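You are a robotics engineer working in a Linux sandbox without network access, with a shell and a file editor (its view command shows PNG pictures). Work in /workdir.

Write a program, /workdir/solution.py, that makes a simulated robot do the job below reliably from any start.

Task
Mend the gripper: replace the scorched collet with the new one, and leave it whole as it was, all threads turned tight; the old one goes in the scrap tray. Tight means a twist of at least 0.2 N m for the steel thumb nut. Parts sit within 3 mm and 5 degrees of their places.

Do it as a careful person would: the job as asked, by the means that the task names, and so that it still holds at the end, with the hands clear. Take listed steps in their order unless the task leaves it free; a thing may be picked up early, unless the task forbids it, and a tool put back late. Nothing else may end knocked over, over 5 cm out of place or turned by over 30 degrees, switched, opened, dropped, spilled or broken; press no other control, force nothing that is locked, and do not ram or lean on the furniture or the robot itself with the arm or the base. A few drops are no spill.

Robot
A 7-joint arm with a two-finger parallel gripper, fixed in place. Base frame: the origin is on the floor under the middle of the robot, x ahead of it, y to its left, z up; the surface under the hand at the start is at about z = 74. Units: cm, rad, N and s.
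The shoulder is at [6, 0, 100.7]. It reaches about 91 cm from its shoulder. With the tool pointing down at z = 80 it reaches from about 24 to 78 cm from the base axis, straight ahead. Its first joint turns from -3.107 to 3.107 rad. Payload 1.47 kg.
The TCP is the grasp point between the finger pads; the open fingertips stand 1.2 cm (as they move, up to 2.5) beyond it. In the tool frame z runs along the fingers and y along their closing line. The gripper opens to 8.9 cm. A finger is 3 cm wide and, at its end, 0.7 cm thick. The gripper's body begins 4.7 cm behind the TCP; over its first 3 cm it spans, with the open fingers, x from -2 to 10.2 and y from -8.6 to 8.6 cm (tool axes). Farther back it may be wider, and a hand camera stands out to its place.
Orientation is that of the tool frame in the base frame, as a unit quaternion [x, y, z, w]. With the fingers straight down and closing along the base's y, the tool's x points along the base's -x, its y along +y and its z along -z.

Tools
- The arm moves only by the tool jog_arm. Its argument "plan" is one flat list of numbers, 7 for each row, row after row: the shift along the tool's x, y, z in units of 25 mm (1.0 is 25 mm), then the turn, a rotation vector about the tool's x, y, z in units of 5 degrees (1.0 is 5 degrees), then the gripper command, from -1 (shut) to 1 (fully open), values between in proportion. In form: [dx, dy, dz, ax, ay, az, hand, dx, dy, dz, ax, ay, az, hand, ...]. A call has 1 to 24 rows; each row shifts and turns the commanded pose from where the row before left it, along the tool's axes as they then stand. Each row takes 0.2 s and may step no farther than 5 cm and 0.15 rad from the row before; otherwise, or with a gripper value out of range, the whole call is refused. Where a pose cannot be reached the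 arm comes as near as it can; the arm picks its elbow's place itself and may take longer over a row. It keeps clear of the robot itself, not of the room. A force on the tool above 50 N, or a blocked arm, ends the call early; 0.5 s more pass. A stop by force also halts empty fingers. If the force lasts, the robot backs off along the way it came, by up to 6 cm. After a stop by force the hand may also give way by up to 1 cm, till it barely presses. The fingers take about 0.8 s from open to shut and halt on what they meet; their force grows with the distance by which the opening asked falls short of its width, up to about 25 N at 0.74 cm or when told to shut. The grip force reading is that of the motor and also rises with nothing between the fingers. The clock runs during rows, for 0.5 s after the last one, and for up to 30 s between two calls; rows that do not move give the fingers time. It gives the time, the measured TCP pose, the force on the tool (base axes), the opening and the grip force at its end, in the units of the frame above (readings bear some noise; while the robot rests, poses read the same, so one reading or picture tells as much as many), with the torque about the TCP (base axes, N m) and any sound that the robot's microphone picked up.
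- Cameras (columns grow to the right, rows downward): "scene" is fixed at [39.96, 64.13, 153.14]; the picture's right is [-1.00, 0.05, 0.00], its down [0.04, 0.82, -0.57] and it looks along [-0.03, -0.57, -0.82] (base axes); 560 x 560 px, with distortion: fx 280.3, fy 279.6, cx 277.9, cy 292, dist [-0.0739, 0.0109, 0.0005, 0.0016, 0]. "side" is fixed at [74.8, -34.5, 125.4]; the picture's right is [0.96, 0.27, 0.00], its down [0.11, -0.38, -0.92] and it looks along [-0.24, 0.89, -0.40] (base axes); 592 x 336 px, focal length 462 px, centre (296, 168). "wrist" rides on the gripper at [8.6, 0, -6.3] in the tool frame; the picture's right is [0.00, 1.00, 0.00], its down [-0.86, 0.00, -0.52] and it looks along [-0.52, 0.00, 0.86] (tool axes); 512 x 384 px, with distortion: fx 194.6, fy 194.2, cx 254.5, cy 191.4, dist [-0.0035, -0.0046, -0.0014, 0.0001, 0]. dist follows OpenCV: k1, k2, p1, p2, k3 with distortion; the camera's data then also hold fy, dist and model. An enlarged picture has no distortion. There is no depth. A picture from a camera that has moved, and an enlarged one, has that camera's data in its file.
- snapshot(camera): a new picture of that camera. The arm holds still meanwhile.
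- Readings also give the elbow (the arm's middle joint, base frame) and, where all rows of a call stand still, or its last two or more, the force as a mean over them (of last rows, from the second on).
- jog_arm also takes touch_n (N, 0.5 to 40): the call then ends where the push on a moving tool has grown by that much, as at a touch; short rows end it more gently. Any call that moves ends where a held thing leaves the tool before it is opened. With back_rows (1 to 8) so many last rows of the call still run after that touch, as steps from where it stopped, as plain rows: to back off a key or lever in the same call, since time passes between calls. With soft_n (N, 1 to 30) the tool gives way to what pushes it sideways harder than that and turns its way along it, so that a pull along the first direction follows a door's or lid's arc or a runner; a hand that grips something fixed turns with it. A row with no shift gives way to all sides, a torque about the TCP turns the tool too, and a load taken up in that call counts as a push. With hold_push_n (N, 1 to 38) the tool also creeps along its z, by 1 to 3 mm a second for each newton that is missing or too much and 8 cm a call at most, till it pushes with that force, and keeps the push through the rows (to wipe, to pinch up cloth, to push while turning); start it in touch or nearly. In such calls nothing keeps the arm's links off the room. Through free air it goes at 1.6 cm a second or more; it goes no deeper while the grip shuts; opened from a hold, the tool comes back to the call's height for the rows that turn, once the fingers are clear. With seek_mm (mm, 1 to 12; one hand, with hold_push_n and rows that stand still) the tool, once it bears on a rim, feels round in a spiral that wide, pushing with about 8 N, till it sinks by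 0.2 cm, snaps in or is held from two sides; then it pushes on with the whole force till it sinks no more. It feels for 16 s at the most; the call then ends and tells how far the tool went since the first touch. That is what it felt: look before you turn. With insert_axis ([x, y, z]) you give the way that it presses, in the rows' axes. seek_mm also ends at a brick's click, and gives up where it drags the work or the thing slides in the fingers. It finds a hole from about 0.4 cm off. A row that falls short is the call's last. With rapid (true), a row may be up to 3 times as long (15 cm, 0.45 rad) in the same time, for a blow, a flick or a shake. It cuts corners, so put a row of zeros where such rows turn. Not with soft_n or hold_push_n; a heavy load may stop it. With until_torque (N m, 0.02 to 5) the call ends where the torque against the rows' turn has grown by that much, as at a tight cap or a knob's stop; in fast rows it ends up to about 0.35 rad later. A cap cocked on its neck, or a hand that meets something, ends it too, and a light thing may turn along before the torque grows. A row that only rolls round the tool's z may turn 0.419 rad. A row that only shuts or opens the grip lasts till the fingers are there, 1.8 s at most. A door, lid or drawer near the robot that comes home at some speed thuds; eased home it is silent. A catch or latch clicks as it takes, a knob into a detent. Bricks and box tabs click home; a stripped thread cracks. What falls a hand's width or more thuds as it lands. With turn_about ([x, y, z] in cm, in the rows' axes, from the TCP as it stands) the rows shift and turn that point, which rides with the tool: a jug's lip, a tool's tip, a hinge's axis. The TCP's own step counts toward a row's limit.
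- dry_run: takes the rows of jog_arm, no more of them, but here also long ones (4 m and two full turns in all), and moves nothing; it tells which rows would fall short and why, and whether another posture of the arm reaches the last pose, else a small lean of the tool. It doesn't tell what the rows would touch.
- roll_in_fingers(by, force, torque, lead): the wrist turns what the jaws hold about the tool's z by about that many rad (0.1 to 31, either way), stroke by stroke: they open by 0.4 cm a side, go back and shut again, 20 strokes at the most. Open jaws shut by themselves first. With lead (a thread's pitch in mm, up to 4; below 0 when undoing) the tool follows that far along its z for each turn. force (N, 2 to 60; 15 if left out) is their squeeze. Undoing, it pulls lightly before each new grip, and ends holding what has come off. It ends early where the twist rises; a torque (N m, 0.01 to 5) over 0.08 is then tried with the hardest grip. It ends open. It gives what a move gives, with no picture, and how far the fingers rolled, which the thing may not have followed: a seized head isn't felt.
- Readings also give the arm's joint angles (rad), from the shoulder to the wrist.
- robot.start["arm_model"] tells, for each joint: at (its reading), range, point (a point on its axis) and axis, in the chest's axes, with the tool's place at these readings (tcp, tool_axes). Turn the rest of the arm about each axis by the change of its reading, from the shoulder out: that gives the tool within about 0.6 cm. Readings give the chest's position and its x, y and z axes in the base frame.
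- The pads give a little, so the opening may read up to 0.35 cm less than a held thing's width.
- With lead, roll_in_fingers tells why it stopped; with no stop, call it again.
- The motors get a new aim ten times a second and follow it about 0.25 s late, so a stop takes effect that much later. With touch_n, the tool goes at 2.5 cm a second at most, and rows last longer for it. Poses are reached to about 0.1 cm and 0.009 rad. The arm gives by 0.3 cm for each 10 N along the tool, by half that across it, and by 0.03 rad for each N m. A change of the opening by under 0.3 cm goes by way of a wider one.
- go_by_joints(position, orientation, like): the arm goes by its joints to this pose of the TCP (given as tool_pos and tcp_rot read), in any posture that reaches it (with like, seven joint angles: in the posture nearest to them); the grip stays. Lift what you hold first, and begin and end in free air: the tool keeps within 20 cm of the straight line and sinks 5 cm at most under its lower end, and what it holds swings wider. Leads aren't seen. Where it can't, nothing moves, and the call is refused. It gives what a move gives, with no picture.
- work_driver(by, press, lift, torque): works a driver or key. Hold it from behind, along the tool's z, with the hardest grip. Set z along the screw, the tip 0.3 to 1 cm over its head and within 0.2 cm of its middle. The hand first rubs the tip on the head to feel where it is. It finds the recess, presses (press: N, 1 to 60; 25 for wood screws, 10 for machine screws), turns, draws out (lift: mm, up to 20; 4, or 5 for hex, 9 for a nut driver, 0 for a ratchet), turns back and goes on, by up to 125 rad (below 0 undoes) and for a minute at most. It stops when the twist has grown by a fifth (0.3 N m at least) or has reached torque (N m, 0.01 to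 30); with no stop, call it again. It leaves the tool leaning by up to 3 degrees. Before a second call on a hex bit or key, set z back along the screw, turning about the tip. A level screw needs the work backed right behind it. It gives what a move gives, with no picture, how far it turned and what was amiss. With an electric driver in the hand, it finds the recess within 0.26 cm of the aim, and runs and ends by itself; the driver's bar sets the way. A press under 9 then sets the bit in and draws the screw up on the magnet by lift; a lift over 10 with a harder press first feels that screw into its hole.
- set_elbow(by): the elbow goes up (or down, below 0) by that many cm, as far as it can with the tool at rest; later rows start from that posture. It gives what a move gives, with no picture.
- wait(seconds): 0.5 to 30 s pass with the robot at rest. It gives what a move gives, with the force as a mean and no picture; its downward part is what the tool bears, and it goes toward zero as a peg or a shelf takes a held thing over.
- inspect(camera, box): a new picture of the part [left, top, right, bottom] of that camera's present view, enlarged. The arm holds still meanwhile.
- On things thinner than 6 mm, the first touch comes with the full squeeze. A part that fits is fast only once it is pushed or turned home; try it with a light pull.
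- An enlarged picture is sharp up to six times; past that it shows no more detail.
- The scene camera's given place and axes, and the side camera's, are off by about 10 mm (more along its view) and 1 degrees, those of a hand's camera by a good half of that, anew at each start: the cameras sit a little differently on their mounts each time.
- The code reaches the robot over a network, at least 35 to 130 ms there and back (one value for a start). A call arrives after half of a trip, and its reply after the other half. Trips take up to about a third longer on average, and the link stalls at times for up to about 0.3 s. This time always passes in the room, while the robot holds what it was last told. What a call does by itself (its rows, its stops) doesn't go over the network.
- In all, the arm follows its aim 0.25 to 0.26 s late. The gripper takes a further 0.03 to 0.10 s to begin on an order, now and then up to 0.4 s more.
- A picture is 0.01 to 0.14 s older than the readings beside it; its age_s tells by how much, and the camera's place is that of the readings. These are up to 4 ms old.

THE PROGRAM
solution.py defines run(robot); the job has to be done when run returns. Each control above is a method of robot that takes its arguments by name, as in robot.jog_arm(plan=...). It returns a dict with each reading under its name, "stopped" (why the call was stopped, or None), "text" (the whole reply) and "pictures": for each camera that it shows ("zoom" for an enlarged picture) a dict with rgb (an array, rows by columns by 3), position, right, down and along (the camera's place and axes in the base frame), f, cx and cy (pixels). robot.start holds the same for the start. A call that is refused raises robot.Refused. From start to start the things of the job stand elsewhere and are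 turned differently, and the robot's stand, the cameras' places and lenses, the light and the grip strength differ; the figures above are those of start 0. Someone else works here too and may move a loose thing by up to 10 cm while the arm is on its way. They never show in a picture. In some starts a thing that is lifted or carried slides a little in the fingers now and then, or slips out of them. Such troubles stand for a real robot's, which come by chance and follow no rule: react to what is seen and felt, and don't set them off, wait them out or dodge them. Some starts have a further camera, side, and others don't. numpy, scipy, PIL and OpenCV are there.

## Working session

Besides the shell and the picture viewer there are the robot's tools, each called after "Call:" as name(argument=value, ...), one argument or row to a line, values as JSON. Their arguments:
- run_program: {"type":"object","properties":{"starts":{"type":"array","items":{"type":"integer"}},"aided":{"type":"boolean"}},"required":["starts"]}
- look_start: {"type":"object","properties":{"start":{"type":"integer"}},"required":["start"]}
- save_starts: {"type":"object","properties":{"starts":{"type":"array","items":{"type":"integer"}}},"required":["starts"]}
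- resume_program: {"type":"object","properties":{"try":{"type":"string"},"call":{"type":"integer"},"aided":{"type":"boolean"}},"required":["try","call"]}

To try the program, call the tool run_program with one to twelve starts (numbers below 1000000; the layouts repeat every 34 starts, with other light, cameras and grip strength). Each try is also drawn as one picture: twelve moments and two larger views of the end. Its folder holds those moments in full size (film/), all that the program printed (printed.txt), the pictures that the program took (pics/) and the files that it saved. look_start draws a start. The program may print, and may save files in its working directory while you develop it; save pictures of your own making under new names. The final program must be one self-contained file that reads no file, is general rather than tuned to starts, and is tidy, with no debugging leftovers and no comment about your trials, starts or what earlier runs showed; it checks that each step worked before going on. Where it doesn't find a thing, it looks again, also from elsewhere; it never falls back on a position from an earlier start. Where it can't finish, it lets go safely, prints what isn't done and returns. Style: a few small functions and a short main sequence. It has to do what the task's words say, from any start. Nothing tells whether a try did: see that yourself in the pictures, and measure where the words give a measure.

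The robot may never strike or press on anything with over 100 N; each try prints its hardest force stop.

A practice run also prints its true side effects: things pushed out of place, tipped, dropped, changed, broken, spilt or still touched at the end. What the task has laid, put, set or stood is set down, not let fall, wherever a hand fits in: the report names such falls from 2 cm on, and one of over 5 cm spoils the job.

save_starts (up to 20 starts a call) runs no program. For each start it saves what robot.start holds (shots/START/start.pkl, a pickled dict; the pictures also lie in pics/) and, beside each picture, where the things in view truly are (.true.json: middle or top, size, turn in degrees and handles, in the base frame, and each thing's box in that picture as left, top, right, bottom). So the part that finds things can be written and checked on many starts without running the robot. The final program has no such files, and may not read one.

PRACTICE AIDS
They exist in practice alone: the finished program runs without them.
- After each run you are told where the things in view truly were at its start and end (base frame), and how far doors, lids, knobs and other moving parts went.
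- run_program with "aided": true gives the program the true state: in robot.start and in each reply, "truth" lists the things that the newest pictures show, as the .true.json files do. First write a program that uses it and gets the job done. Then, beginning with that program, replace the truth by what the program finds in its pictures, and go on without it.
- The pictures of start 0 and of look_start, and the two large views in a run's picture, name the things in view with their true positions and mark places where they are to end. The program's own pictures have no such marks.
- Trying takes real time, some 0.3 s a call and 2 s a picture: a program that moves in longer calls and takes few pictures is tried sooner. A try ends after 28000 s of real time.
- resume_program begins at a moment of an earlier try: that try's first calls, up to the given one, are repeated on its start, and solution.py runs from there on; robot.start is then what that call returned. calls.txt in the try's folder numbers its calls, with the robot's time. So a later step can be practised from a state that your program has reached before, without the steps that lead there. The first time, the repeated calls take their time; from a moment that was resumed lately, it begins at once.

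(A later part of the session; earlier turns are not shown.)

Call:
run_program(
  starts=[498,499,500,501,502,503,504,505,506,507],
  aided=false,
)

```text
start 498: the program ran to its end; ended at 1337 s after 689 calls; force stops 0; side effects: none; picture: runs/048_start498/film.png
truly, at the start (base frame, cm): collet middle [60.2, 39.5, 81.8], turned -45.0 degrees; new collet middle [55.7, 29.8, 76.0], turned 82.0 degrees; collet middle [65.3, 34.4, 81.8], turned -45.0 degrees; collet middle [67.8, 31.9, 81.8], turned -45.0 degrees; silver keeper plate middle [64.0, 35.7, 80.6], turned -45.0 degrees; black stripper plate middle [64.0, 35.7, 83.4], turned -45.0 degrees; white spacer middle [57.8, 41.9, 82.0], turned -45.0 degrees; white spacer middle [70.2, 29.5, 82.0], turned -45.0 degrees; steel thumb nut middle [57.8, 41.9, 84.5], turned -45.0 degrees; steel thumb nut middle [70.2, 29.5, 84.5], turned -45.0 degrees; scorched collet middle [62.7, 37.0, 81.8], turned -45.0 degrees; scrap top [42.8, 54.5, 74.4], turned -46.0 degrees
truly, at the end (base frame, cm): collet middle [60.2, 39.5, 81.8], turned -45.0 degrees; new collet middle [62.7, 37.0, 81.8], turned 125.0 degrees; collet middle [65.3, 34.4, 81.8], turned -45.0 degrees; collet middle [67.8, 31.9, 81.8], turned -45.0 degrees; silver keeper plate middle [64.0, 35.7, 80.6], turned -45.0 degrees; black stripper plate middle [64.1, 35.7, 83.4], turned -45.0 degrees; white spacer middle [57.8, 41.9, 82.0], turned -44.0 degrees; white spacer middle [70.3, 29.5, 82.0], turned -45.0 degrees; steel thumb nut middle [57.8, 41.9, 84.5], turned -169.0 degrees; steel thumb nut middle [70.2, 29.5, 84.5], turned -132.0 degrees; scorched collet middle [42.8, 54.5, 76.4], turned 56.0 degrees; scrap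 top [42.8, 54.5, 74.4], turned -46.0 degrees; scrap tray middle [42.8, 54.5, 75.5], turned -46.0 degrees

start 499: the program ran to its end; ended at 1301 s after 681 calls; force stops 0; side effects: none; picture: runs/048_start499/film.png
truly, at the start (base frame, cm): collet middle [60.5, -14.6, 81.8], turned -90.0 degrees; new collet middle [44.1, -24.2, 76.0], turned 23.0 degrees; collet middle [60.5, -21.8, 81.8], turned -90.0 degrees; collet middle [60.5, -25.4, 81.8], turned -90.0 degrees; silver keeper plate middle [60.5, -20.0, 80.6], turned -90.0 degrees; black stripper plate middle [60.5, -20.0, 83.4], turned -90.0 degrees; white spacer middle [60.5, -11.2, 82.0], turned -90.0 degrees; steel thumb nut middle [60.5, -11.2, 84.5], turned -90.0 degrees; steel thumb nut middle [60.5, -28.8, 84.5], turned -90.0 degrees; scorched collet middle [60.5, -18.2, 81.8], turned -90.0 degrees; scrap top [60.3, 3.7, 74.4], turned -83.0 degrees; scrap tray middle [60.3, 3.7, 75.5], turned -83.0 degrees
truly, at the end (base frame, cm): collet middle [60.5, -14.6, 81.8], turned -90.0 degrees; new collet middle [60.5, -18.2, 81.8], turned -46.0 degrees; collet middle [60.5, -21.8, 81.8], turned -90.0 degrees; collet middle [60.5, -25.4, 81.8], turned -90.0 degrees; silver keeper plate middle [60.5, -20.0, 80.6], turned -90.0 degrees; black stripper plate middle [60.6, -20.0, 83.4], turned -90.0 degrees; white spacer middle [60.5, -11.2, 82.0], turned -90.0 degrees; steel thumb nut middle [60.5, -11.2, 84.5], turned -101.0 degrees; steel thumb nut middle [60.5, -28.8, 84.5], turned 179.0 degrees; scorched collet middle [60.2, 3.7, 76.4], turned 4.0 degrees; scrap top [60.3, 3.7, 74.4], turned -83.0 degrees; scrap tray middle [60.3, 3.7, 75.5], turned -83.0 degrees

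start 500: the program ran to its end; ended at 1257 s after 643 calls; force stops 0; side effects: none; picture: runs/048_start500/film.png
truly, at the start (base frame, cm): collet middle [53.1, 39.5, 81.8], turned -45.0 degrees; new collet middle [54.1, 50.2, 76.0], turned 153.0 degrees; collet middle [58.2, 34.4, 81.8], turned -45.0 degrees; collet middle [60.7, 31.9, 81.8], turned -45.0 degrees; silver keeper plate middle [56.9, 35.7, 80.6], turned -45.0 degrees; black stripper plate middle [56.9, 35.7, 83.4], turned -45.0 degrees; white spacer middle [63.1, 29.5, 82.0], turned -45.0 degrees; steel thumb nut middle [50.7, 41.9, 84.5], turned -45.0 degrees; steel thumb nut middle [63.1, 29.5, 84.5], turned -45.0 degrees; scorched collet middle [55.6, 37.0, 81.8], turned -45.0 degrees; scrap top [39.1, 58.7, 74.4], turned -53.0 degrees
truly, at the end (base frame, cm): collet middle [53.1, 39.5, 81.8], turned -45.0 degrees; new collet middle [55.7, 37.0, 81.8], turned 56.0 degrees; collet middle [58.2, 34.4, 81.8], turned -45.0 degrees; collet middle [60.7, 31.9, 81.8], turned -45.0 degrees; silver keeper plate middle [57.0, 35.7, 80.6], turned -45.0 degrees; black stripper plate middle [56.9, 35.8, 83.4], turned -45.0 degrees; white spacer middle [50.7, 42.0, 82.0], turned -45.0 degrees; white spacer middle [63.2, 29.5, 82.0], turned -45.0 degrees; steel thumb nut middle [50.7, 41.9, 84.5], turned -48.0 degrees; steel thumb nut middle [63.1, 29.5, 84.5], turned -119.0 degrees; scorched collet middle [39.0, 58.8, 76.4], turned 61.0 degrees; scrap top [39.1, 58.7, 74.4], turned -53.0 degrees; scrap tray middle [39.1, 58.7, 75.5], turned -53.0 degrees

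start 501: the program ran to its end; ended at 1281 s after 675 calls; force stops 0; side effects: none; picture: runs/048_start501/film.png
truly, at the start (base frame, cm): collet middle [56.6, 43.1, 81.8], turned -45.0 degrees; new collet middle [77.3, 27.8, 76.0], turned 88.0 degrees; collet middle [61.7, 38.0, 81.8], turned -45.0 degrees; collet middle [64.3, 35.4, 81.8], turned -45.0 degrees; silver keeper plate middle [60.5, 39.2, 80.6], turned -45.0 degrees; black stripper plate middle [60.5, 39.2, 83.4], turned -45.0 degrees; steel thumb nut middle [54.2, 45.5, 84.5], turned -45.0 degrees; steel thumb nut middle [66.7, 33.0, 84.5], turned -45.0 degrees; scorched collet middle [59.2, 40.5, 81.8], turned -45.0 degrees; scrap top [40.9, 65.0, 74.4], turned -55.0 degrees
truly, at the end (base frame, cm): collet middle [56.6, 43.0, 81.8], turned -45.0 degrees; new collet middle [59.2, 40.6, 81.8], turned -157.0 degrees; collet middle [61.7, 37.9, 81.8], turned -45.0 degrees; collet middle [64.2, 35.4, 81.8], turned -45.0 degrees; silver keeper plate middle [60.5, 39.2, 80.6], turned -45.0 degrees; black stripper plate middle [60.5, 39.3, 83.4], turned -45.0 degrees; white spacer middle [54.3, 45.4, 82.0], turned -45.0 degrees; steel thumb nut middle [54.2, 45.5, 84.5], turned -45.0 degrees; steel thumb nut middle [66.7, 33.0, 84.5], turned -120.0 degrees; scorched collet middle [41.3, 65.9, 76.4], turned -119.0 degrees; scrap top [40.9, 65.0, 74.4], turned -55.0 degrees; scrap tray middle [40.9, 65.0, 75.5], turned -55.0 degrees

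start 502: the program ran to its end; ended at 1461 s after 754 calls; force stops 0; side effects: none; picture: runs/048_start502/film.png
truly, at the start (base frame, cm): collet middle [53.1, 46.6, 81.8], turned -45.0 degrees; new collet middle [80.8, 37.4, 76.0], turned 28.0 degrees; collet middle [58.2, 41.5, 81.8], turned -45.0 degrees; collet middle [60.7, 39.0, 81.8], turned -45.0 degrees; silver keeper plate middle [56.9, 42.8, 80.6], turned -45.0 degrees; black stripper plate middle [56.9, 42.8, 83.4], turned -45.0 degrees; white spacer middle [63.1, 36.6, 82.0], turned -45.0 degrees; steel thumb nut middle [50.7, 49.0, 84.5], turned -45.0 degrees; steel thumb nut middle [63.1, 36.6, 84.5], turned -45.0 degrees; scorched collet middle [55.6, 44.1, 81.8], turned -45.0 degrees; scrap top [43.0, 61.6, 74.4], turned -71.0 degrees
truly, at the end (base frame, cm): collet middle [53.1, 46.6, 81.8], turned -45.0 degrees; new collet middle [55.6, 44.1, 81.8], turned -43.0 degrees; collet middle [58.2, 41.5, 81.8], turned -45.0 degrees; collet middle [60.7, 38.9, 81.8], turned -45.0 degrees; silver keeper plate middle [57.0, 42.8, 80.6], turned -45.0 degrees; black stripper plate middle [56.9, 42.9, 83.4], turned -45.0 degrees; white spacer middle [63.2, 36.5, 82.0], turned -158.0 degrees; steel thumb nut middle [50.7, 49.0, 84.5], turned -45.0 degrees; steel thumb nut middle [63.1, 36.6, 84.5], turned -108.0 degrees; scorched collet middle [43.2, 61.9, 76.4], turned 59.0 degrees; scrap top [43.0, 61.6, 74.4], turned -71.0 degrees; scrap tray middle [43.0, 61.6, 75.5], turned -71.0 degrees

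start 503: the program ran to its end; ended at 1379 s after 749 calls; force stops 0; side effects: none; picture: runs/048_start503/film.png
truly, at the start (base frame, cm): collet middle [60.5, -14.6, 81.8], turned -90.0 degrees; new collet middle [46.4, -36.1, 76.0], turned 3.0 degrees; collet middle [60.5, -21.8, 81.8], turned -90.0 degrees; collet middle [60.5, -25.4, 81.8], turned -90.0 degrees; silver keeper plate middle [60.5, -20.0, 80.6], turned -90.0 degrees; black stripper plate middle [60.5, -20.0, 83.4], turned -90.0 degrees; white spacer middle [60.5, -28.8, 82.0], turned -90.0 degrees; steel thumb nut middle [60.5, -11.2, 84.5], turned -90.0 degrees; steel thumb nut middle [60.5, -28.8, 84.5], turned -90.0 degrees; scorched collet middle [60.5, -18.2, 81.8], turned -90.0 degrees; scrap top [68.8, 10.8, 74.4], turned -103.0 degrees
truly, at the end (base frame, cm): collet middle [60.5, -14.6, 81.8], turned -90.0 degrees; new collet middle [60.5, -18.2, 81.8], turned -46.0 degrees; collet middle [60.5, -21.8, 81.8], turned -90.0 degrees; collet middle [60.5, -25.4, 81.8], turned -90.0 degrees; silver keeper plate middle [60.6, -20.0, 80.6], turned -90.0 degrees; black stripper plate middle [60.5, -20.0, 83.4], turned -90.0 degrees; white spacer middle [60.5, -11.1, 82.0], turned -66.0 degrees; white spacer middle [60.6, -28.7, 82.0], turned -90.0 degrees; steel thumb nut middle [60.5, -11.2, 84.5], turned -93.0 degrees; steel thumb nut middle [60.5, -28.8, 84.5], turned 154.0 degrees; scorched collet middle [68.9, 10.9, 76.4], turned 10.0 degrees; scrap top [68.8, 10.8, 74.4], turned -103.0 degrees; scrap tray middle [68.8, 10.8, 75.5], turned -103.0 degrees

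start 504: the program ran to its end; ended at 1261 s after 661 calls; force stops 0; side effects: none; picture: runs/048_start504/film.png
truly, at the start (base frame, cm): collet middle [60.2, 39.5, 81.8], turned -45.0 degrees; new collet middle [56.0, 32.1, 76.0], turned 13.0 degrees; collet middle [65.3, 34.4, 81.8], turned -45.0 degrees; collet middle [67.8, 31.9, 81.8], turned -45.0 degrees; silver keeper plate middle [64.0, 35.7, 80.6], turned -45.0 degrees; black stripper plate middle [64.0, 35.7, 83.4], turned -45.0 degrees; white spacer middle [70.2, 29.5, 82.0], turned -45.0 degrees; steel thumb nut middle [57.8, 41.9, 84.5], turned -45.0 degrees; steel thumb nut middle [70.2, 29.5, 84.5], turned -45.0 degrees; scorched collet middle [62.7, 37.0, 81.8], turned -45.0 degrees; scrap top [41.0, 52.2, 74.4], turned -51.0 degrees; scrap tray middle [41.0, 52.2, 75.5], turned -51.0 degrees
truly, at the end (base frame, cm): collet middle [60.2, 39.5, 81.8], turned -45.0 degrees; new collet middle [62.8, 37.0, 81.8], turned -69.0 degrees; collet middle [65.3, 34.4, 81.8], turned -45.0 degrees; collet middle [67.8, 31.9, 81.8], turned -45.0 degrees; silver keeper plate middle [64.0, 35.7, 80.6], turned -45.0 degrees; black stripper plate middle [64.0, 35.8, 83.4], turned -45.0 degrees; white spacer middle [57.8, 41.9, 82.0], turned -45.0 degrees; white spacer middle [70.2, 29.5, 82.0], turned -45.0 degrees; steel thumb nut middle [57.8, 41.9, 84.5], turned -56.0 degrees; steel thumb nut middle [70.2, 29.5, 84.5], turned -104.0 degrees; scorched collet middle [41.0, 52.2, 76.4], turned 56.0 degrees; scrap top [41.0, 52.2, 74.4], turned -51.0 degrees; scrap tray middle [41.0, 52.2, 75.5], turned -51.0 degrees

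start 505: the program ran to its end; ended at 1364 s after 730 calls; force stops 0; side effects: none; picture: runs/048_start505/film.png
truly, at the start (base frame, cm): collet middle [53.1, 46.6, 81.8], turned -45.0 degrees; new collet middle [73.1, 38.1, 76.0], turned 30.0 degrees; collet middle [58.2, 41.5, 81.8], turned -45.0 degrees; collet middle [60.7, 39.0, 81.8], turned -45.0 degrees; silver keeper plate middle [56.9, 42.8, 80.6], turned -45.0 degrees; black stripper plate middle [56.9, 42.8, 83.4], turned -45.0 degrees; white spacer middle [63.1, 36.6, 82.0], turned -45.0 degrees; steel thumb nut middle [50.7, 49.0, 84.5], turned -45.0 degrees; steel thumb nut middle [63.1, 36.6, 84.5], turned -45.0 degrees; scorched collet middle [55.6, 44.1, 81.8], turned -45.0 degrees; scrap top [45.3, 63.8, 74.4], turned -73.0 degrees
truly, at the end (base frame, cm): collet middle [53.1, 46.6, 81.8], turned -45.0 degrees; new collet middle [55.7, 44.1, 81.8], turned 129.0 degrees; collet middle [58.2, 41.5, 81.8], turned -45.0 degrees; collet middle [60.7, 39.0, 81.8], turned -45.0 degrees; silver keeper plate middle [56.9, 42.8, 80.6], turned -45.0 degrees; black stripper plate middle [56.9, 42.9, 83.4], turned -45.0 degrees; white spacer middle [63.2, 36.5, 82.0], turned 86.0 degrees; steel thumb nut middle [50.7, 49.0, 84.5], turned -47.0 degrees; steel thumb nut middle [63.1, 36.6, 84.5], turned -49.0 degrees; scorched collet middle [45.7, 64.3, 76.4], turned -122.0 degrees; scrap top [45.3, 63.7, 74.4], turned -73.0 degrees; scrap tray middle [45.3, 63.7, 75.5], turned -73.0 degrees

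start 506: the program ran to its end; ended at 1343 s after 698 calls; force stops 0; side effects: none; picture: runs/048_start506/film.png
truly, at the start (base frame, cm): collet middle [53.1, 46.6, 81.8], turned -45.0 degrees; new collet middle [35.6, 41.2, 76.0], turned -51.0 degrees; collet middle [58.2, 41.5, 81.8], turned -45.0 degrees; collet middle [60.7, 39.0, 81.8], turned -45.0 degrees; silver keeper plate middle [56.9, 42.8, 80.6], turned -45.0 degrees; black stripper plate middle [56.9, 42.8, 83.4], turned -45.0 degrees; white spacer middle [50.7, 49.0, 82.0], turned -45.0 degrees; white spacer middle [63.1, 36.6, 82.0], turned -45.0 degrees; steel thumb nut middle [50.7, 49.0, 84.5], turned -45.0 degrees; steel thumb nut middle [63.1, 36.6, 84.5], turned -45.0 degrees; scorched collet middle [55.6, 44.1, 81.8], turned -45.0 degrees; scrap top [34.6, 62.4, 74.4], turned -42.0 degrees; scrap tray middle [34.6, 62.4, 75.5], turned -42.0 degrees
truly, at the end (base frame, cm): collet middle [53.1, 46.6, 81.8], turned -45.0 degrees; new collet middle [55.7, 44.1, 81.8], turned -150.0 degrees; collet middle [58.2, 41.5, 81.8], turned -45.0 degrees; collet middle [60.7, 39.0, 81.8], turned -45.0 degrees; silver keeper plate middle [56.9, 42.9, 80.6], turned -45.0 degrees; black stripper plate middle [56.9, 42.8, 83.4], turned -45.0 degrees; white spacer middle [50.7, 49.0, 82.0], turned -45.0 degrees; white spacer middle [63.1, 36.6, 82.0], turned -45.0 degrees; steel thumb nut middle [50.7, 49.0, 84.5], turned -70.0 degrees; steel thumb nut middle [63.1, 36.6, 84.5], turned -113.0 degrees; scorched collet middle [34.5, 62.4, 76.4], turned 65.0 degrees; scrap top [34.6, 62.4, 74.4], turned -42.0 degrees; scrap tray middle [34.6, 62.4, 75.5], turned -42.0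 degrees

start 507: the program ran to its end; ended at 1236 s after 662 calls; force stops 0; side effects: none; picture: runs/048_start507/film.png
truly, at the start (base frame, cm): collet middle [53.1, 39.5, 81.8], turned -45.0 degrees; new collet middle [40.9, 38.2, 76.0], turned -100.0 degrees; collet middle [58.2, 34.4, 81.8], turned -45.0 degrees; collet middle [60.7, 31.9, 81.8], turned -45.0 degrees; silver keeper plate middle [56.9, 35.7, 80.6], turned -45.0 degrees; black stripper plate middle [56.9, 35.7, 83.4], turned -45.0 degrees; white spacer middle [50.7, 41.9, 82.0], turned -45.0 degrees; white spacer middle [63.1, 29.5, 82.0], turned -45.0 degrees; steel thumb nut middle [50.7, 41.9, 84.5], turned -45.0 degrees; steel thumb nut middle [63.1, 29.5, 84.5], turned -45.0 degrees; scorched collet middle [55.6, 37.0, 81.8], turned -45.0 degrees; scrap top [32.2, 54.7, 74.4], turned -27.0 degrees; scrap tray middle [32.2, 54.7, 75.5], turned -27.0 degrees
truly, at the end (base frame, cm): collet middle [53.1, 39.5, 81.8], turned -45.0 degrees; new collet middle [55.7, 37.0, 81.8], turned 168.0 degrees; collet middle [58.2, 34.4, 81.8], turned -45.0 degrees; collet middle [60.8, 31.9, 81.8], turned -45.0 degrees; silver keeper plate middle [56.9, 35.7, 80.6], turned -45.0 degrees; black stripper plate middle [57.0, 35.7, 83.4], turned -45.0 degrees; white spacer middle [50.7, 41.9, 82.0], turned -45.0 degrees; white spacer middle [63.2, 29.5, 82.0], turned -45.0 degrees; steel thumb nut middle [50.7, 41.9, 84.5], turned -48.0 degrees; steel thumb nut middle [63.1, 29.5, 84.5], turned -118.0 degrees; scorched collet middle [32.1, 54.8, 76.4], turned 64.0 degrees; scrap top [32.2, 54.7, 74.4], turned -27.0 degrees; scrap tray middle [32.2, 54.7, 75.5],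 turned -27.0 degrees
```

```bash
cd /workdir && for d in runs/048_start*; do echo "== $d: $(wc -c < $d/printed.txt) bytes"; cat $d/printed.txt; done; cmp solution.py w/clean.py && echo same; grep -nE "open\(|truth|print\(|np\.save|imwrite|pickle" solution.py; head -5 runs/048_start502/calls.txt; grep -n "until_torque" runs/048_start502/calls.txt | tail -5 | cut -c1-400
```

```text
== runs/048_start498: 0 bytes
== runs/048_start499: 0 bytes
== runs/048_start500: 0 bytes
== runs/048_start501: 0 bytes
== runs/048_start502: 0 bytes
== runs/048_start503: 0 bytes
== runs/048_start504: 0 bytes
== runs/048_start505: 0 bytes
== runs/048_start506: 0 bytes
== runs/048_start507: 0 bytes
same
1096:        print(f'Stopped: {trouble}. Not done: {", ".join(step.__name__.replace("_", " ") for step in steps)}.')
1 0.8 s jog_arm
2 2.3 s jog_arm
3 5.5 s go_by_joints
4 7.6 s jog_arm
5 7.7 s inspect
```

View /workdir/runs/048_start502/film.png

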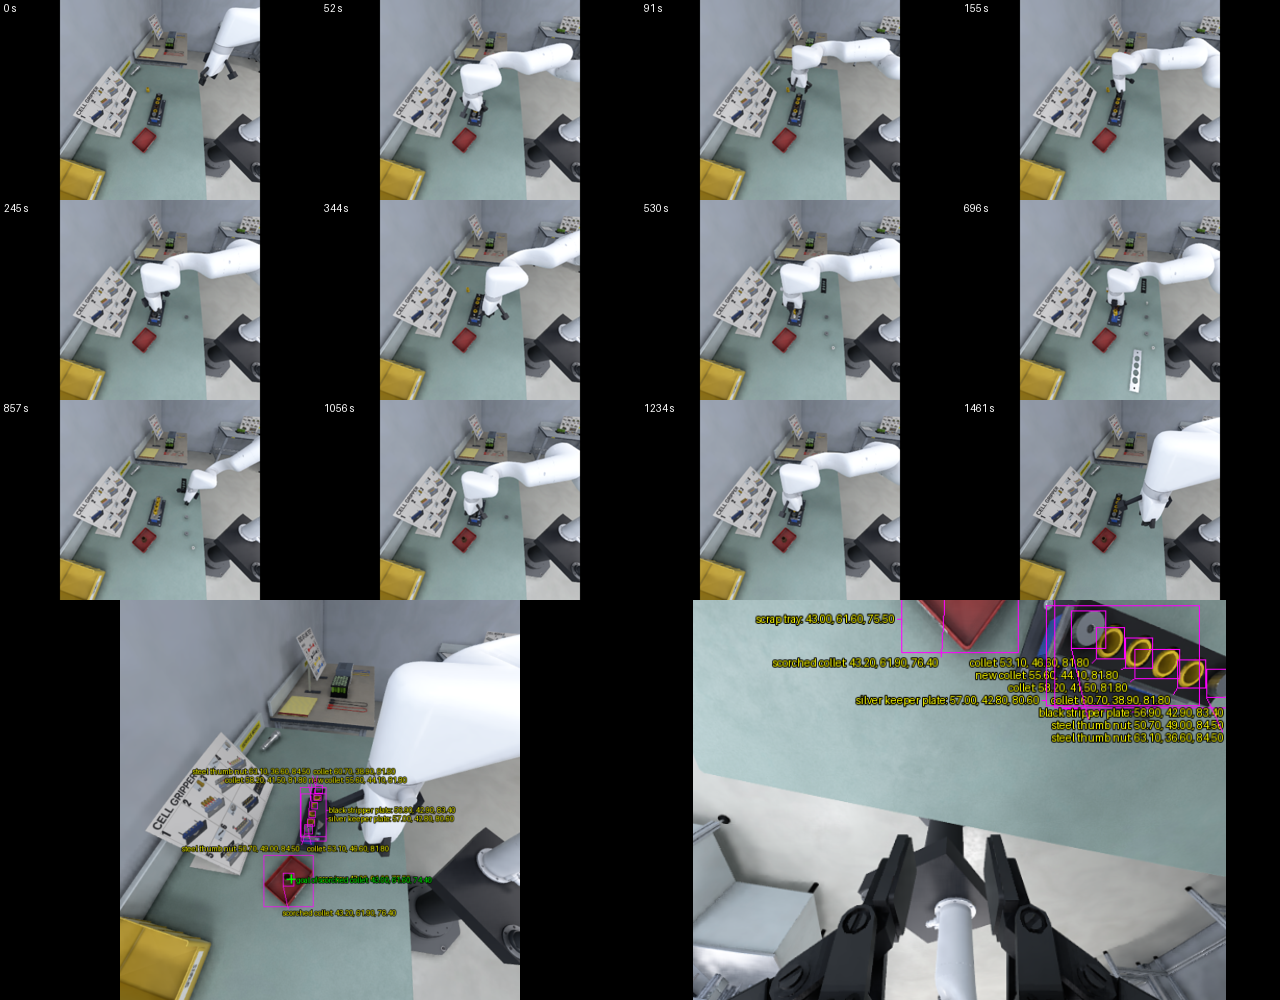

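```bash
cd /workdir && cat w/seq.py; cat w/mont.py; for s in 498 499 500 501 502 503 504 505 506 507; do echo "$s: $(ls runs/048_start$s/pics/*.png | wc -l) pics"; done; ls runs/048_start502; ls runs/048_start502/pics | head -20
```

```text
import sys,glob,os,json,numpy as np
r=sys.argv[1]
C=[l.split() for l in open(r+'/calls.txt')]
P=sorted((int(os.path.basename(f).split('_')[0]),json.load(open(f))['position']) for f in glob.glob(r+'/pics/*_zoom.json'))
a,b=int(sys.argv[2]),int(sys.argv[3])
line='';t0=0;k=0
for c in C:
    n,t=int(c[0]),float(c[1])
    if c[3]=='inspect':
        if a<=n<=b: print(line[-150:],'| %d %.0fs %s'%(P[k][0],t,np.round(P[k][1]).astype(int).tolist()))
        line='';k+=1
    else: line+=' %.1f'%(t-t0)+('J' if c[3][0]=='g' else '')
    t0=t
import sys,glob,os,json,cv2,numpy as np
r,a,b=sys.argv[1],int(sys.argv[2]),int(sys.argv[3])
T={int(l.split()[0]):l.split()[1] for l in open(r+'/calls.txt')}
fs=sorted((int(os.path.basename(f).split('_')[0]),f) for f in glob.glob(r+'/pics/*_zoom.png'))
ims=[]
for n,f in fs:
    if a<=n<=b:
        im=cv2.resize(cv2.imread(f),(400,300)); j=json.load(open(f[:-3]+'json'))
        cv2.putText(im,'%d %ss %s'%(n,T.get(n-1),np.round(j['position'])),(4,16),0,0.5,(0,0,255),1); ims.append(im)
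while len(ims)%4: ims.append(ims[0]*0)
cv2.imwrite('/workdir/w/m.png',np.vstack([np.hstack(ims[i:i+4]) for i in range(0,len(ims),4)]))
498: 49 pics
499: 51 pics
500: 49 pics
501: 51 pics
502: 64 pics
503: 64 pics
504: 51 pics
505: 59 pics
506: 53 pics
507: 49 pics
calls.txt
film
film.png
pics
printed.txt
solution.py
000_scene.json
000_scene.png
000_side.json
000_side.png
000_wrist.json
000_wrist.png
006_zoom.json
006_zoom.png
009_zoom.json
009_zoom.png
011_zoom.json
011_zoom.png
014_zoom.json
014_zoom.png
016_zoom.json
016_zoom.png
019_zoom.json
019_zoom.png
023_zoom.json
023_zoom.png
```

```bash
cd /workdir && sed -n 630,1098p solution.py
```

```text
def grasp_pose(kind, place, pitch=0., aside=0.):
    """The tool's pose on a part. A hand that leans back or stands aside grips with a corner of its fingers."""
    lean, waist = abs(np.sin(pitch)), (kind.size[2] + kind.rims[:, 0, 2].min()) / 2
    corner = min(aside, waist / lean - 1.5) if aside else np.clip(3 * pitch, -1.2, 0)
    shift = 0 if pitch < RIGHTING else -0.3 if kind.round else kind.size[2] - 0.8
    tips = kind.grip + (1.5 + corner) * lean - kind.size[2]
    return place @ pose(shift, 0, tips, pitch=pitch) @ DOWN @ pose(-corner, 0, -fingertip(kind.size[1]))


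def opening_for(kind):
    return norm(kind.size[:2]) + 1.2 if kind.righted else kind.size[1] + 1.4


def attitudes(kind):
    """The ways in which a part may stand or lie. A nut on its head comes first, as it looks like an upright one too."""
    return [other for other in KINDS if other.name == kind.name]


def all_round(place):
    """A place, turned in all the ways that the wrist can follow."""
    return [turned_to(place, polar(place)[0] + yaw) for yaw in np.arange(-2.6, 2.65, 0.1)]


class Job:
    def __init__(self, robot):
        self.arm = Arm(robot)
        self.held = self.grip = None      # the part in the hand, and its pose in the tool's frame
        self.tried = []                   # grasps that have failed since the last good one

    # ------------------------------------------------------------ what stands where

    def part(self, kind, x, top):
        """A part of the stack. Its frames are turned as the hand will be that takes it."""
        home, spot = self.fixture @ pose(x, 0, top), self.bench.reserve(kind)
        if polar(spot)[3] < -np.pi / 2:
            home, spot = home @ pose(yaw=np.pi), spot @ pose(yaw=np.pi)
        if kind is NUT:
            home = turned_to(home, polar(home)[0] - SWING)
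        return Part(kind, home, home, spot)

    def boxes(self, but):
        """The fixture and all loose things but one, as (top, size)."""
        boxes = [(part.place, part.kind.size) for part in self.parts if part is not but]
        if but is not self.tray:
            boxes += [(self.tray.place @ top, size) for top, size in TRAY_BOXES]
        return boxes + [(self.fixture @ top, size) for top, size in FIXTURE_BOXES]

    def ground(self, points, but, margin=0.):
        """The height of what is known to lie under points."""
        return np.max([np.where(beside(points, top, size) < margin, top[2, 3], self.fixture[2, 3])
                       for top, size in self.boxes(but)], 0)

    def rests(self, part, kind, place):
        """Whether a part at this place would neither float nor stand inside another thing."""
        return abs(self.ground(place[:3, 3], part) + kind.size[2] - place[2, 3]) < 0.15

    def in_tray(self, part):
        return beside(part.place[:3, 3], self.tray.place, TRAY.size) < -1

    def room(self, tool, part):
        """How good a tool pose at a part is: within reach, with the hand clear, and not one that has just failed."""
        points = apply(tool, hand_outline(opening_for(part.kind)))
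        boxes = [*self.boxes(part), (self.fixture @ AIR_FITTINGS[0], AIR_FITTINGS[1])]
        clear = min(gap(points, *box).min() for box in boxes)
        yaw, pitch = polar(tool)[3:5]
        ahead, aside, _ = points[-1] - SHOULDER
        return (2 * min(1.5, reach_left(tool), reach_left(at_height(tool, SAFE_Z)))
                + np.interp(clear, [-5, 0, 0.3, 1.2], [-8, -3, 0.3, 1.2]) - 2 * self.bench.crowding(points)
                - 0.1 * max(0, 30 - np.hypot(max(ahead, 0), aside)) - 0.1 * apart(tool, part.place)
                + (0.9 if pitch > 0.4 else 0.3 * (pitch - (pitch < -0.01)))
                - np.interp(abs(yaw), [0, SWING, 2.8, 2.9], [0, 0.05, 0.4, 9])
                - sum(1.5 * np.exp(-2 * norm(tool - other) ** 2) for other in self.tried))

    def roomiest(self, places):
        """The best of several places for the held part. A fallen one needs room to be set right, too."""
        part, kind = self.held, self.held.kind
        return max(places, key=lambda place: self.room(place @ inv(self.grip), part)
                   + (self.room(grasp_pose(kind, place, RIGHTING), part) if kind.righted else 0))

    # ------------------------------------------------------------ finding

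    def sightings(self, part, view, middle, levels=(), spread=16):
        """Places in a picture that look like the part, on the bench or on other levels; the likeliest first."""
        found = [(score, kind, place) for kind, z in product(attitudes(part.kind), {self.fixture[2, 3], *levels})
                 for score, place in candidates(view, kind, at_height(middle, z + kind.size[2]), spread)
                 if score > 0.45 and self.rests(part, kind, place)]
        return [place for _, _, place in sorted(found, key=itemgetter(0), reverse=True)]

    def guesses(self, part):
        """Where a loose thing may be: where it was last, then ever farther off, on the bench or on what lies there."""
        yield part.place
        shelves = [top for top, size in self.boxes(part) if min(size[:2]) > 4 and part.kind.small]
        spots = [self.fixture @ pose(x, y) for x, y in product((-36, -18, 0, 18, 36), (-22, -6, 10))]
        given = []
        for spot in [part.place] + sorted(spots, key=lambda spot: apart(spot, part.place)):
            view = self.arm.look(spot, 16 + part.kind.size[0] / 2, HIGH_Z)
            levels = [top[2, 3] for top in shelves if apart(top, spot) < 22]
            for place in self.sightings(part, view, spot, levels)[:6]:
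                if all(apart(place, other) > 1 for other in given):
                    given.append(place)
                    yield place

    def look_closely(self, part, guess):
        """The ways in which a part seems to rest near a place: (score, kind, place)."""
        ground = at_height(guess, self.ground(guess[:3, 3], part))
        view = self.arm.look(raised(ground, part.kind.size[2]), 5 + part.kind.size[0] / 2)
        for kind in attitudes(part.kind):
            score, place = recognise(view, kind, raised(ground, kind.size[2]))
            if self.rests(part, kind, place):
                yield score, kind, place

    def find(self, part):
        """Looks till the part is plainly seen. It may lean or be half hidden, so a poor likeness gets a few tries."""
        best = (0,)
        for seen in (seen for guess in self.guesses(part) for seen in self.look_closely(part, guess)):
            best = max(best, seen, key=itemgetter(0))
            if best[0] > 0.7:
                break
        if best[0] < (0.56 if len(self.tried) < 6 else 0.7):
            raise Trouble(f"the {part.kind.name} can't be found")
        _, part.kind, place = best
        turned = not part.kind.righted and np.cos(heading(place) - heading(part.place)) < 0
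        part.place = place @ pose(yaw=np.pi * turned)

    def still_there(self, part):
        """Looks once more from where the hand is, past the fingers."""
        view = self.arm.view(part.place, part.kind.size[0] / 2 + 1.5)
        score, place = recognise(view, part.kind.shape, part.place, 0.5)
        part.place = place if score > 0.4 else part.place
        return score > 0.4

    def at_home(self, part, sure=0.55):
        return recognise(self.arm.look(part.home, 5 + part.kind.size[0] / 2), part.kind, part.home, 0.2)[0] > sure

    # ------------------------------------------------------------ taking

    def grasps(self, part):
        """The tool poses in which a part may be gripped. Those that lean forward are for setting it right."""
        kind, place = part.kind, part.place
        if place is part.home:
            return [grasp_pose(kind, place)]
        if not kind.small:
            return [grasp_pose(kind, place @ pose(x)) for x in (0, -2, 2)]
        turns, pitches = all_round(place), np.arange(0, -1, -0.15)
        ways = [*product(turns, pitches), *product(turns, pitches - 0.02, [1.1]), *product(turns, [-0.02], [-1.1])]
        if kind.righted:
            ends = [place, place @ pose(yaw=np.pi)] if kind.righted is SPACER else [place]
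            ways += product(turns if kind.round else ends, [RIGHTING])
        return [grasp_pose(kind, *way) for way in ways]

    def take(self, part):
        """Grips a part, undoes it if need be, and lifts it clear. Gives the pitch of the hand."""
        arm, kind, loose = self.arm, part.kind, part.place is not part.home
        grasp = max(self.grasps(part), key=lambda tool: self.room(tool, part))
        self.tried.append(grasp)
        pitch = polar(grasp)[4]
        askew = kind.righted and pitch < 0.4
        arm.jaws(opening_for(kind))
        above = raised(grasp, kind.size[2] + (2 if kind.righted else 0.6))
        arm.travel(above)
        arm.settle(above, 0.08)
        if not arm.feel(grasp[2, 3], 0.3) and arm.z > grasp[2, 3] + 0.3:
            raise Missed(f'something is in the way at the {kind.name}')
        if loose and not kind.righted and not self.still_there(part) and not kind.small:
            raise Missed(f'the {kind.name} is no longer there')
        arm.jaws(0)
        if abs(arm.width - kind.size[1]) > 0.35 and not askew:
            raise Missed(f'the {kind.name} is gripped badly')
        x, _, z = (inv(arm.tool) @ part.place)[:3, 3]
        yaw = heading(part.place) - heading(grasp) if askew else 0
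        self.held, self.grip = part, pose(x, 0, z) @ DOWN @ pose(pitch=-pitch) @ pose(yaw=yaw)
        if kind is NUT and not loose:
            self.unscrew(part)
        self.draw_out(part)
        if not arm.feel(self.clear_height(arm.tool), 0.4):
            raise Missed(f"the {kind.name} doesn't come free")
        self.tried.clear()
        return pitch

    def draw_out(self, part):
        """Takes a part that is gripped at the fixture's foot out from under what overhangs it."""
        x, _, z = (inv(self.fixture) @ part.place)[:3, 3]
        out = (part.place - self.fixture @ pose(np.clip(x, *STUDS)))[:2, 3]
        if z < 5.5 and norm(out) < 6:
            self.arm.move(pose(*out * (6 / norm(out) - 1), 0.3) @ self.arm.aim, 0.3, touch_n=6)

    def drag(self, plate):
        """Pulls a plate that lies too near the fixture away from it, with a corner of the fingers in a hole."""
        hole = max((plate.place @ pose(x) for x in PINS[1:3]), key=lambda hole: (inv(self.fixture) @ hole)[0, 3])
        corner = turned_to(hole, heading(self.fixture) + np.pi / 2) @ pose(-0.7, pitch=LOOK) @ DOWN
        pull = pose(*-max(11.5 + (inv(self.fixture) @ hole)[1, 3], 3) * self.fixture[:3, 1])
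        self.arm.jaws(0.1)
        self.arm.travel(raised(corner @ pose(1.5, 0, -fingertip(0)), 2))
        self.arm.feel(self.arm.z - 4.5)
        self.arm.rise(self.arm.z + 0.15)
        self.arm.move(pull @ self.arm.aim, 0.3, touch_n=12)
        plate.place = pull @ plate.place

    def carry(self, part, put):
        """Takes a part and puts it somewhere, beginning anew when it is missed or lost.

        A part that has fallen over, or that can't be taken squarely from the bench, is first stood on its spot.
        """
        for _ in range(16):
            try:
                if part.place is not part.home:
                    self.find(part)
                if part is self.old and self.in_tray(part):
                    return
                x, y, z = (inv(self.fixture) @ part.place)[:3, 3] - [0, 0, part.kind.size[2]]
                if not part.kind.small and abs(x) < 18 and -10.5 < y < 0 and z < 2:
                    self.drag(part)
                    continue
                pitch = self.take(part)
                if pitch > 0.4:
                    self.set_right()
                elif part.kind.righted or put == self.seat and (pitch < -0.01 or z > 0.2):
                    self.park()
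                else:
                    return put()
            except Missed:
                self.recover(part)
        raise Trouble(f"the {part.kind.name} couldn't be moved")

    def let_go(self):
        """Lowers what may still be between the fingers till it stands, opens them and lifts the hand."""
        arm = self.arm
        with suppress(Missed):
            if self.held:
                arm.jaws(0)
                arm.feel(BENCH, 0.3)
        self.held = None
        arm.jaws(arm.opening or min(arm.width + 1.4, OPEN))
        with suppress(Missed):
            arm.feel(max(arm.z, SAFE_Z), 0.5)

    def recover(self, part):
        """Frees the hand after a miss. A part that was missed or lost at its own place may still be there.

        One whose spot was awkward for the arm gets another.
        """
        near_home = part.place is part.home and self.arm.width > EMPTY
        if self.held:
            part.place = at_height(turned_to(self.arm.tool @ self.grip, heading(part.place)), part.place[2, 3])
            near_home = apart(part.place, part.home) < 4
            if self.arm.wound_up and part.kind.small:
                part.spot = self.bench.reserve(part.kind)
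        self.let_go()
        part.place = part.home if near_home and self.at_home(part, 0.33) else part.place.copy()

    # ------------------------------------------------------------ putting

    def clear_height(self, tool):
        """The least height of the tool at which the hand and what it holds pass safely over everything.

        Small parts roll if they fall far, so they are kept close to the bench.
        """
        kind = self.held.kind
        least = kind.size[2] - kind.grip + 0.3 if kind.small else 4.6
        foot = apply(self.grip, kind.rims[:, 0] - [0, 0, kind.size[2]])
        points = apply(tool, np.vstack([hand_outline(kind.size[1]), foot]))
        clear = np.maximum(self.ground(points, self.held, 2) + 1.8, self.fixture[2, 3] + least)
        return tool[2, 3] + (clear - points[:, 2]).max()

    def haul(self, place):
        """Takes the held part over a place: low, and over the fixture only by the short way from its front."""
        arm, goal = self.arm, place @ inv(self.grip)
        gates = [pose(*-10 * self.fixture[:3, 1]) @ tool for tool in (arm.aim, goal)
                 if beside(tool[:3, 3], self.fixture, STRIPPER.size) < 0 and apart(arm.tool, goal) > 1]
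        for stop in gates + [goal]:
            z = max(map(self.clear_height, [arm.tool] + arm.path(stop, 1.5)))
            arm.rise(z, 2.5)
            arm.move(at_height(stop, z), 2.5)

    def release(self, place):
        self.held.place = place
        self.arm.jaws(opening_for(self.held.kind))
        self.held = None
        self.arm.rise(SAFE_Z, 2)

    def set_down(self, place):
        """Lowers the held part till it stands, and lets go. False if it meets something else."""
        depth = (place @ inv(self.grip))[2, 3]
        self.haul(place)
        self.arm.feel(depth + 0.8, 0.5)
        if self.arm.feel(depth - 1.5, 0.12) or self.arm.z > depth + 1.3:
            return False
        self.release(at_height(turned_to(self.arm.tool @ self.grip, heading(place)), place[2, 3]))
        return True

    def park(self):
        part = self.held
        for _ in range(3):
            spot = at_height(part.spot, self.fixture[2, 3] + part.kind.size[2])
            part.place = spot
            if self.set_down(self.roomiest(all_round(spot)) if part.kind.small else spot):
                return
            part.spot = turned_to(self.bench.reserve(part.kind), heading(part.spot))
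        raise Trouble(f"the {part.kind.name} can't be set down")

    def set_right(self):
        """Parks a fallen part with a quarter turn toward upright."""
        was, self.held.kind = self.held.kind, self.held.kind.righted
        down, up = (kind.size[2] / 2 * kind.round for kind in (was, was.righted))
        self.grip = self.grip @ pose(z=-down, pitch=np.pi / 2) @ pose(z=up)
        self.park()

    def scrap(self):
        for _ in range(4):
            floor = raised(self.tray.place, TRAY_FLOOR - TRAY.size[2] + self.held.kind.size[2])
            self.old.place = floor
            floor = self.roomiest(turned_to(floor @ pose(x, y), polar(floor)[0]) @ pose(pitch=pitch)
                                  for x, y, pitch in product(range(-3, 4), range(-2, 3), (0, -0.15, -0.3, -0.45)))
            self.haul(floor)
            if self.still_there(self.tray) and self.set_down(floor):
                return
            self.find(self.tray)
        raise Trouble("the scorched collet can't be put in the tray")

    def gauge(self):
        """Measures how the part lies between the fingers."""
        kind, guess = self.held.kind, self.arm.tool @ self.grip
        self.grip = inv(self.arm.tool) @ measure(self.arm.view(guess, kind.size[0] / 2 + 1.5), kind.shape, guess)

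    def seat(self):
        """Slides the held part down its pin or studs."""
        arm, part = self.arm, self.held
        place = part.home @ (pose(z=THREAD, yaw=2 * SWING) if part.kind is NUT else pose())
        tip = self.fixture[2, 3] + (PIN_TOP if part is self.new else STUD_TOP)
        entry = at_height(place, tip + part.kind.size[2] + 0.3)
        self.haul(place)
        for x, y in ((0, 0), (0, 0), (.15, 0), (-.15, 0), (0, .15), (0, -.15), (.3, 0), (-.3, 0)):
            self.gauge()
            arm.settle(entry @ pose(x, y) @ inv(self.grip))
            depth = (place @ inv(self.grip))[2, 3]
            arm.feel(depth - 0.4)
            if arm.z < depth + 0.3 and (part.kind is not NUT or self.run_down(part)):
                return self.release(part.home)
            arm.feel(self.clear_height(arm.tool), 0.4)
        self.park()
        raise Missed(f"the {part.kind.name} doesn't go home")

    # ------------------------------------------------------------ the nuts

    def stroke(self, nut, angle, rate=0.4, **stops):
        """Grips a nut anew and turns it along its thread, clockwise from above. Gives the angle that the hand went."""
        def place(turned):
            height = np.clip(nut.place[2, 3] - nut.home[2, 3] - turned * LEAD / (2 * np.pi), 0, THREAD)
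            return turned_to(raised(nut.home, height), polar(nut.home)[0] + angle / 2 - turned)

        self.arm.jaws(opening_for(NUT))
        self.arm.spin(grasp_pose(NUT, place(0)))
        self.arm.settle(grasp_pose(NUT, place(0)), 0.1)
        self.arm.jaws(0)
        self.arm.spin(grasp_pose(NUT, place(angle)), rate, **stops)
        turned = angle / 2 - polar(self.arm.tool)[3]
        nut.place = place(turned)
        return turned

    def comes_off(self):
        """Pulls lightly at the nut in the hand."""
        return self.arm.move(raised(self.arm.aim, 0.9), 0.15, touch_n=6)

    def unscrew(self, nut):
        for _ in range(20):
            self.stroke(nut, -2 * SWING)
            if self.comes_off():
                return
        raise Trouble("a thumb nut doesn't come off")

    def run_down(self, nut):
        """Screws a nut to just short of its seat, as one nut alone would tilt the stack. False if it doesn't catch."""
        nut.place = raised(nut.home, THREAD)
        self.stroke(nut, 2 * SWING)
        if self.comes_off():
            return False
        for _ in range(10):
            self.stroke(nut, 2 * SWING, until_torque=TIGHT)
            if nut.place[2, 3] < nut.home[2, 3] + 1.2 * LEAD:
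                return True
        raise Trouble('a thumb nut jams on its thread')

    def tighten(self, nut):
        """Gives a nut a short stroke. If it resists at once it is tight, and is turned on till the fingers slip."""
        above = raised(grasp_pose(NUT, turned_to(nut.home, polar(nut.home)[0] + SWING / 2)), 2)
        self.arm.travel(above)
        self.arm.settle(above, 0.08)
        if not self.arm.feel(above[2, 3] - 1.9, 0.3):
            raise Missed('something is in the way at a thumb nut')
        tight = self.stroke(nut, SWING, 0.11, until_torque=TIGHT) < 0.6
        if tight:
            self.stroke(nut, 1.6, 0.05)
        self.arm.jaws(opening_for(NUT))
        return tight

    # ------------------------------------------------------------ the steps

    def survey(self):
        """Finds the gripper, its scorched collet, the new one and the tray, and room for the parts."""
        arm = self.arm
        self.fixture = find_fixture(arm)
        views = [arm.look(self.fixture @ pose(x, y), 50, HIGH_Z) for x, y in ((-22, -14), (22, -14), (0, 0))]
        self.bench = Bench(views, self.fixture)
        keeper, stripper = self.part(KEEPER, 0, KEEPER_TOP), self.part(STRIPPER, 0, COLLET_TOP)
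        self.nuts = [self.part(NUT, x, COLLET_TOP + NUT.size[2]) for x in STUDS]
        spacers = [self.part(SPACER, x, KEEPER_TOP + SPACER.size[2]) for x in STUDS]
        self.stack = [keeper, *spacers, stripper, *self.nuts]
        self.new = self.part(NEW_COLLET, find_scorched(arm, self.fixture), COLLET_TOP)
        self.old = Part(OLD_COLLET, self.new.home, self.new.home, self.new.spot)
        self.tray = Part(TRAY, self.fixture)
        self.parts = [*self.stack, self.old, self.new]
        for part in (self.new, self.tray):
            seen = (place for view in views[::-1] for place in self.sightings(part, view, self.fixture, spread=36))
            part.place = next(seen, self.fixture)
            self.find(part)

    def take_apart(self):
        for part in self.stack[::-1]:
            self.carry(part, self.park)

    def change_collet(self):
        self.carry(self.old, self.scrap)
        self.carry(self.new, self.seat)

    def put_together(self):
        for part in self.stack:
            self.carry(part, self.seat)

    def tighten_nuts(self):
        """Tightens the nuts in turn, till each has been found tight three times."""
        tight = dict.fromkeys(self.nuts, 0)
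        for nut in self.nuts * 14:
            try:
                tight[nut] += self.tighten(nut)
            except Missed:
                self.let_go()
            if min(tight.values()) >= 3:
                return
        raise Trouble("the thumb nuts don't get tight")

    def check(self):
        for part in (self.new, *self.stack[-3:]):
            if not self.at_home(part):
                raise Trouble(f"the {part.kind.name} isn't in its place")
        self.find(self.old)
        if not self.in_tray(self.old):
            raise Trouble("the scorched collet isn't in the tray")

    def withdraw(self):
        """Sets down what the hand holds, and takes the hand clear."""
        with suppress(Trouble):
            if self.held and self.arm.feel(SAFE_Z):
                self.park()
        self.let_go()
        self.arm.unwind(polar(self.arm.tool)[0])


def run(robot):
    job = Job(robot)
    steps = [job.survey, job.take_apart, job.change_collet, job.put_together, job.tighten_nuts, job.check]
    try:
        while steps:
            steps[0]()
            steps.pop(0)
    except (Trouble, robot.Refused) as trouble:
        print(f'Stopped: {trouble}. Not done: {", ".join(step.__name__.replace("_", " ") for step in steps)}.')
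    with suppress(Trouble, robot.Refused):
        job.withdraw()
```

```bash
cd /workdir && for s in 502 503 505 506; do echo "=== $s"; python3 w/seq.py runs/048_start$s 30 900 | sed 's/.*|//' | tr '\n' ';'; echo; done
```

```text
=== 502
 44 66s [44, 55, 94]; 50 79s [68, 29, 94]; 57 90s [58, 44, 94]; 61 95s [30, 45, 114]; 64 99s [59, 16, 114]; 66 102s [54, 40, 114]; 68 104s [54, 40, 106]; 71 110s [69, 32, 101]; 74 116s [41, 58, 101]; 257 438s [39, 35, 101]; 259 440s [39, 35, 114]; 261 447s [44, 44, 101]; 263 449s [50, 32, 101]; 286 499s [20, 36, 101]; 293 511s [25, 47, 83]; 335 590s [32, 46, 101]; 337 592s [32, 46, 114]; 339 596s [40, 40, 101]; 349 617s [38, 38, 101]; 358 632s [36, 48, 83]; 367 649s [28, 47, 101]; 377 665s [26, 56, 83]; 399 708s [47, 68, 98]; 408 724s [69, 31, 101]; 416 738s [84, 39, 88]; 427 758s [48, 9, 101]; 436 772s [60, 12, 84]; 443 783s [62, 38, 96]; 452 798s [18, 51, 101]; 459 812s [13, 61, 83]; 467 824s [51, 49, 96]; 477 844s [46, 17, 101]; 482 855s [57, 22, 83]; 490 866s [57, 43, 96]; 498 882s [21, 36, 101]; 504 894s [25, 48, 83]; 512 906s [57, 43, 96]; 523 926s [64, 4, 101]; 530 939s [74, -1, 83]; 538 952s [63, 37, 96]; 550 970s [29, 33, 101]; 556 983s [36, 44, 83]; 563 994s [42, 48, 96]; 609 1079s [37, 25, 101]; 615 1091s [47, 33, 83]; 622 1103s [55, 38, 96]; 804 1447s [53, 41, 101]; 806 1449s [54, 40, 101]; 808 1451s [48, 46, 101]; 810 1453s [60, 34, 101]; 812 1456s [41, 58, 101];
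=== 503
 39 54s [58, -34, 102]; 41 57s [54, -23, 102]; 49 69s [59, -19, 94]; 55 80s [62, -3, 94]; 62 91s [57, -36, 94]; 69 102s [65, -21, 94]; 73 107s [43, 2, 114]; 76 111s [44, -39, 114]; 78 114s [57, -19, 114]; 80 115s [57, -19, 106]; 83 121s [44, -34, 101]; 86 128s [65, 10, 101]; 313 530s [77, 12, 97]; 322 546s [44, -33, 101]; 329 558s [53, -42, 84]; 336 568s [61, -27, 96]; 344 582s [42, 14, 101]; 357 604s [46, 24, 83]; 364 616s [61, -11, 96]; 376 635s [52, 15, 101]; 381 647s [64, 18, 83]; 391 665s [47, -10, 101]; 393 667s [47, -10, 114]; 395 675s [50, -3, 101]; 401 687s [62, -4, 83]; 409 698s [61, -3, 96]; 425 715s [61, -3, 96]; 439 728s [60, -3, 97]; 446 736s [61, -2, 96]; 467 764s [52, 2, 101]; 475 778s [64, 3, 83]; 482 788s [61, -21, 96]; 492 806s [38, -16, 101]; 499 819s [38, -25, 83]; 506 829s [61, -29, 95]; 515 844s [38, -48, 101]; 521 855s [46, -58, 83]; 529 869s [55, -4, 96]; 572 947s [33, -36, 101]; 580 960s [41, -47, 83]; 586 971s [33, -37, 101]; 588 973s [33, -37, 114]; 590 977s [36, -30, 101]; 595 988s [44, -39, 83]; 605 1006s [42, -29, 101]; 610 1017s [54, -36, 83]; 617 1029s [58, -21, 96]; 798 1364s [57, -17, 101]; 800 1365s [57, -19, 101]; 802 1367s [57, -10, 101]; 804 1370s [57, -27, 101]; 807 1373s [65, 10, 101];
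=== 505
 44 66s [44, 55, 94]; 50 77s [68, 29, 94]; 57 88s [59, 44, 94]; 61 92s [30, 45, 114]; 64 96s [59, 16, 114]; 66 99s [54, 40, 114]; 68 101s [54, 40, 106]; 71 106s [67, 35, 101]; 73 112s [43, 59, 100]; 250 415s [26, 37, 101]; 252 418s [26, 37, 114]; 255 422s [35, 36, 101]; 262 436s [42, 46, 83]; 327 552s [49, 69, 100]; 339 576s [67, 34, 101]; 346 588s [77, 41, 88]; 358 613s [32, 51, 101]; 366 627s [38, 62, 84]; 373 637s [50, 50, 96]; 382 652s [64, 4, 101]; 390 666s [74, -2, 83]; 397 678s [63, 37, 96]; 413 701s [46, 17, 101]; 421 716s [57, 22, 83]; 429 726s [56, 43, 96]; 446 751s [20, 37, 101]; 454 764s [25, 48, 83]; 461 775s [57, 42, 96]; 468 789s [19, 52, 101]; 475 803s [14, 62, 83]; 483 815s [51, 49, 96]; 492 829s [28, 33, 101]; 497 841s [36, 44, 83]; 505 852s [42, 48, 96]; 555 939s [37, 25, 101]; 566 957s [47, 33, 83]; 575 974s [46, 26, 101]; 577 977s [46, 27, 114]; 579 984s [42, 26, 101]; 591 1002s [52, 34, 83]; 598 1014s [55, 38, 96]; 778 1350s [53, 41, 101]; 780 1352s [54, 40, 101]; 782 1353s [48, 46, 101]; 784 1356s [60, 35, 101]; 787 1359s [43, 59, 101];
=== 506
 44 67s [44, 55, 94]; 50 78s [68, 29, 94]; 57 89s [58, 44, 94]; 61 96s [29, 45, 114]; 64 99s [59, 17, 114]; 66 102s [54, 40, 114]; 68 104s [54, 40, 106]; 71 110s [36, 38, 101]; 73 115s [33, 59, 101]; 299 531s [38, 70, 92]; 309 546s [33, 38, 101]; 314 558s [41, 48, 84]; 322 570s [62, 38, 96]; 340 593s [64, 4, 101]; 347 607s [74, -2, 83]; 354 619s [63, 37, 96]; 367 641s [25, 34, 101]; 373 654s [30, 44, 83]; 381 664s [45, 55, 96]; 391 682s [29, 28, 101]; 397 694s [37, 37, 83]; 404 705s [57, 43, 96]; 423 732s [16, 50, 101]; 430 746s [11, 60, 83]; 437 759s [51, 49, 96]; 451 780s [37, 25, 101]; 462 799s [47, 33, 83]; 468 811s [37, 25, 101]; 471 813s [37, 25, 114]; 473 817s [32, 33, 101]; 480 831s [40, 43,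 83]; 487 843s [42, 48, 96]; 535 932s [45, 17, 101]; 545 950s [57, 22, 83]; 553 963s [55, 38, 96]; 746 1329s [53, 41, 101]; 748 1330s [54, 40, 101]; 750 1332s [48, 46, 101]; 752 1334s [60, 34, 101]; 754 1338s [33, 58, 101];
```

```bash
cd /workdir && for s in 498 499 500 501 504 507; do echo "=== $s"; python3 w/seq.py runs/048_start$s 100 900 | sed 's/.*|//' | grep 114 | tr '\n' ';'; echo; done
python3 - <<'E'
import cv2,numpy as np
sel={502:[257,259,261,263,335,337,339,349],503:[376,381,391,395,409,446,467,580,586,590,595,605],505:[250,252,255,262,566,575,579,591],506:[451,462,468,473]}
ims=[]
for s,ns in sel.items():
    for n in ns:
        im=cv2.resize(cv2.imread(f'runs/048_start{s}/pics/{n:03d}_zoom.png'),(320,240))
        cv2.putText(im,f'{s}:{n}',(4,16),0,0.55,(0,0,255),2); ims.append(im)
cv2.imwrite('w/m.png',np.vstack([np.hstack(ims[i:i+4]) for i in range(0,len(ims),4)]))
E
```

```text
=== 498

=== 499

=== 500

=== 501

=== 504

=== 507
```

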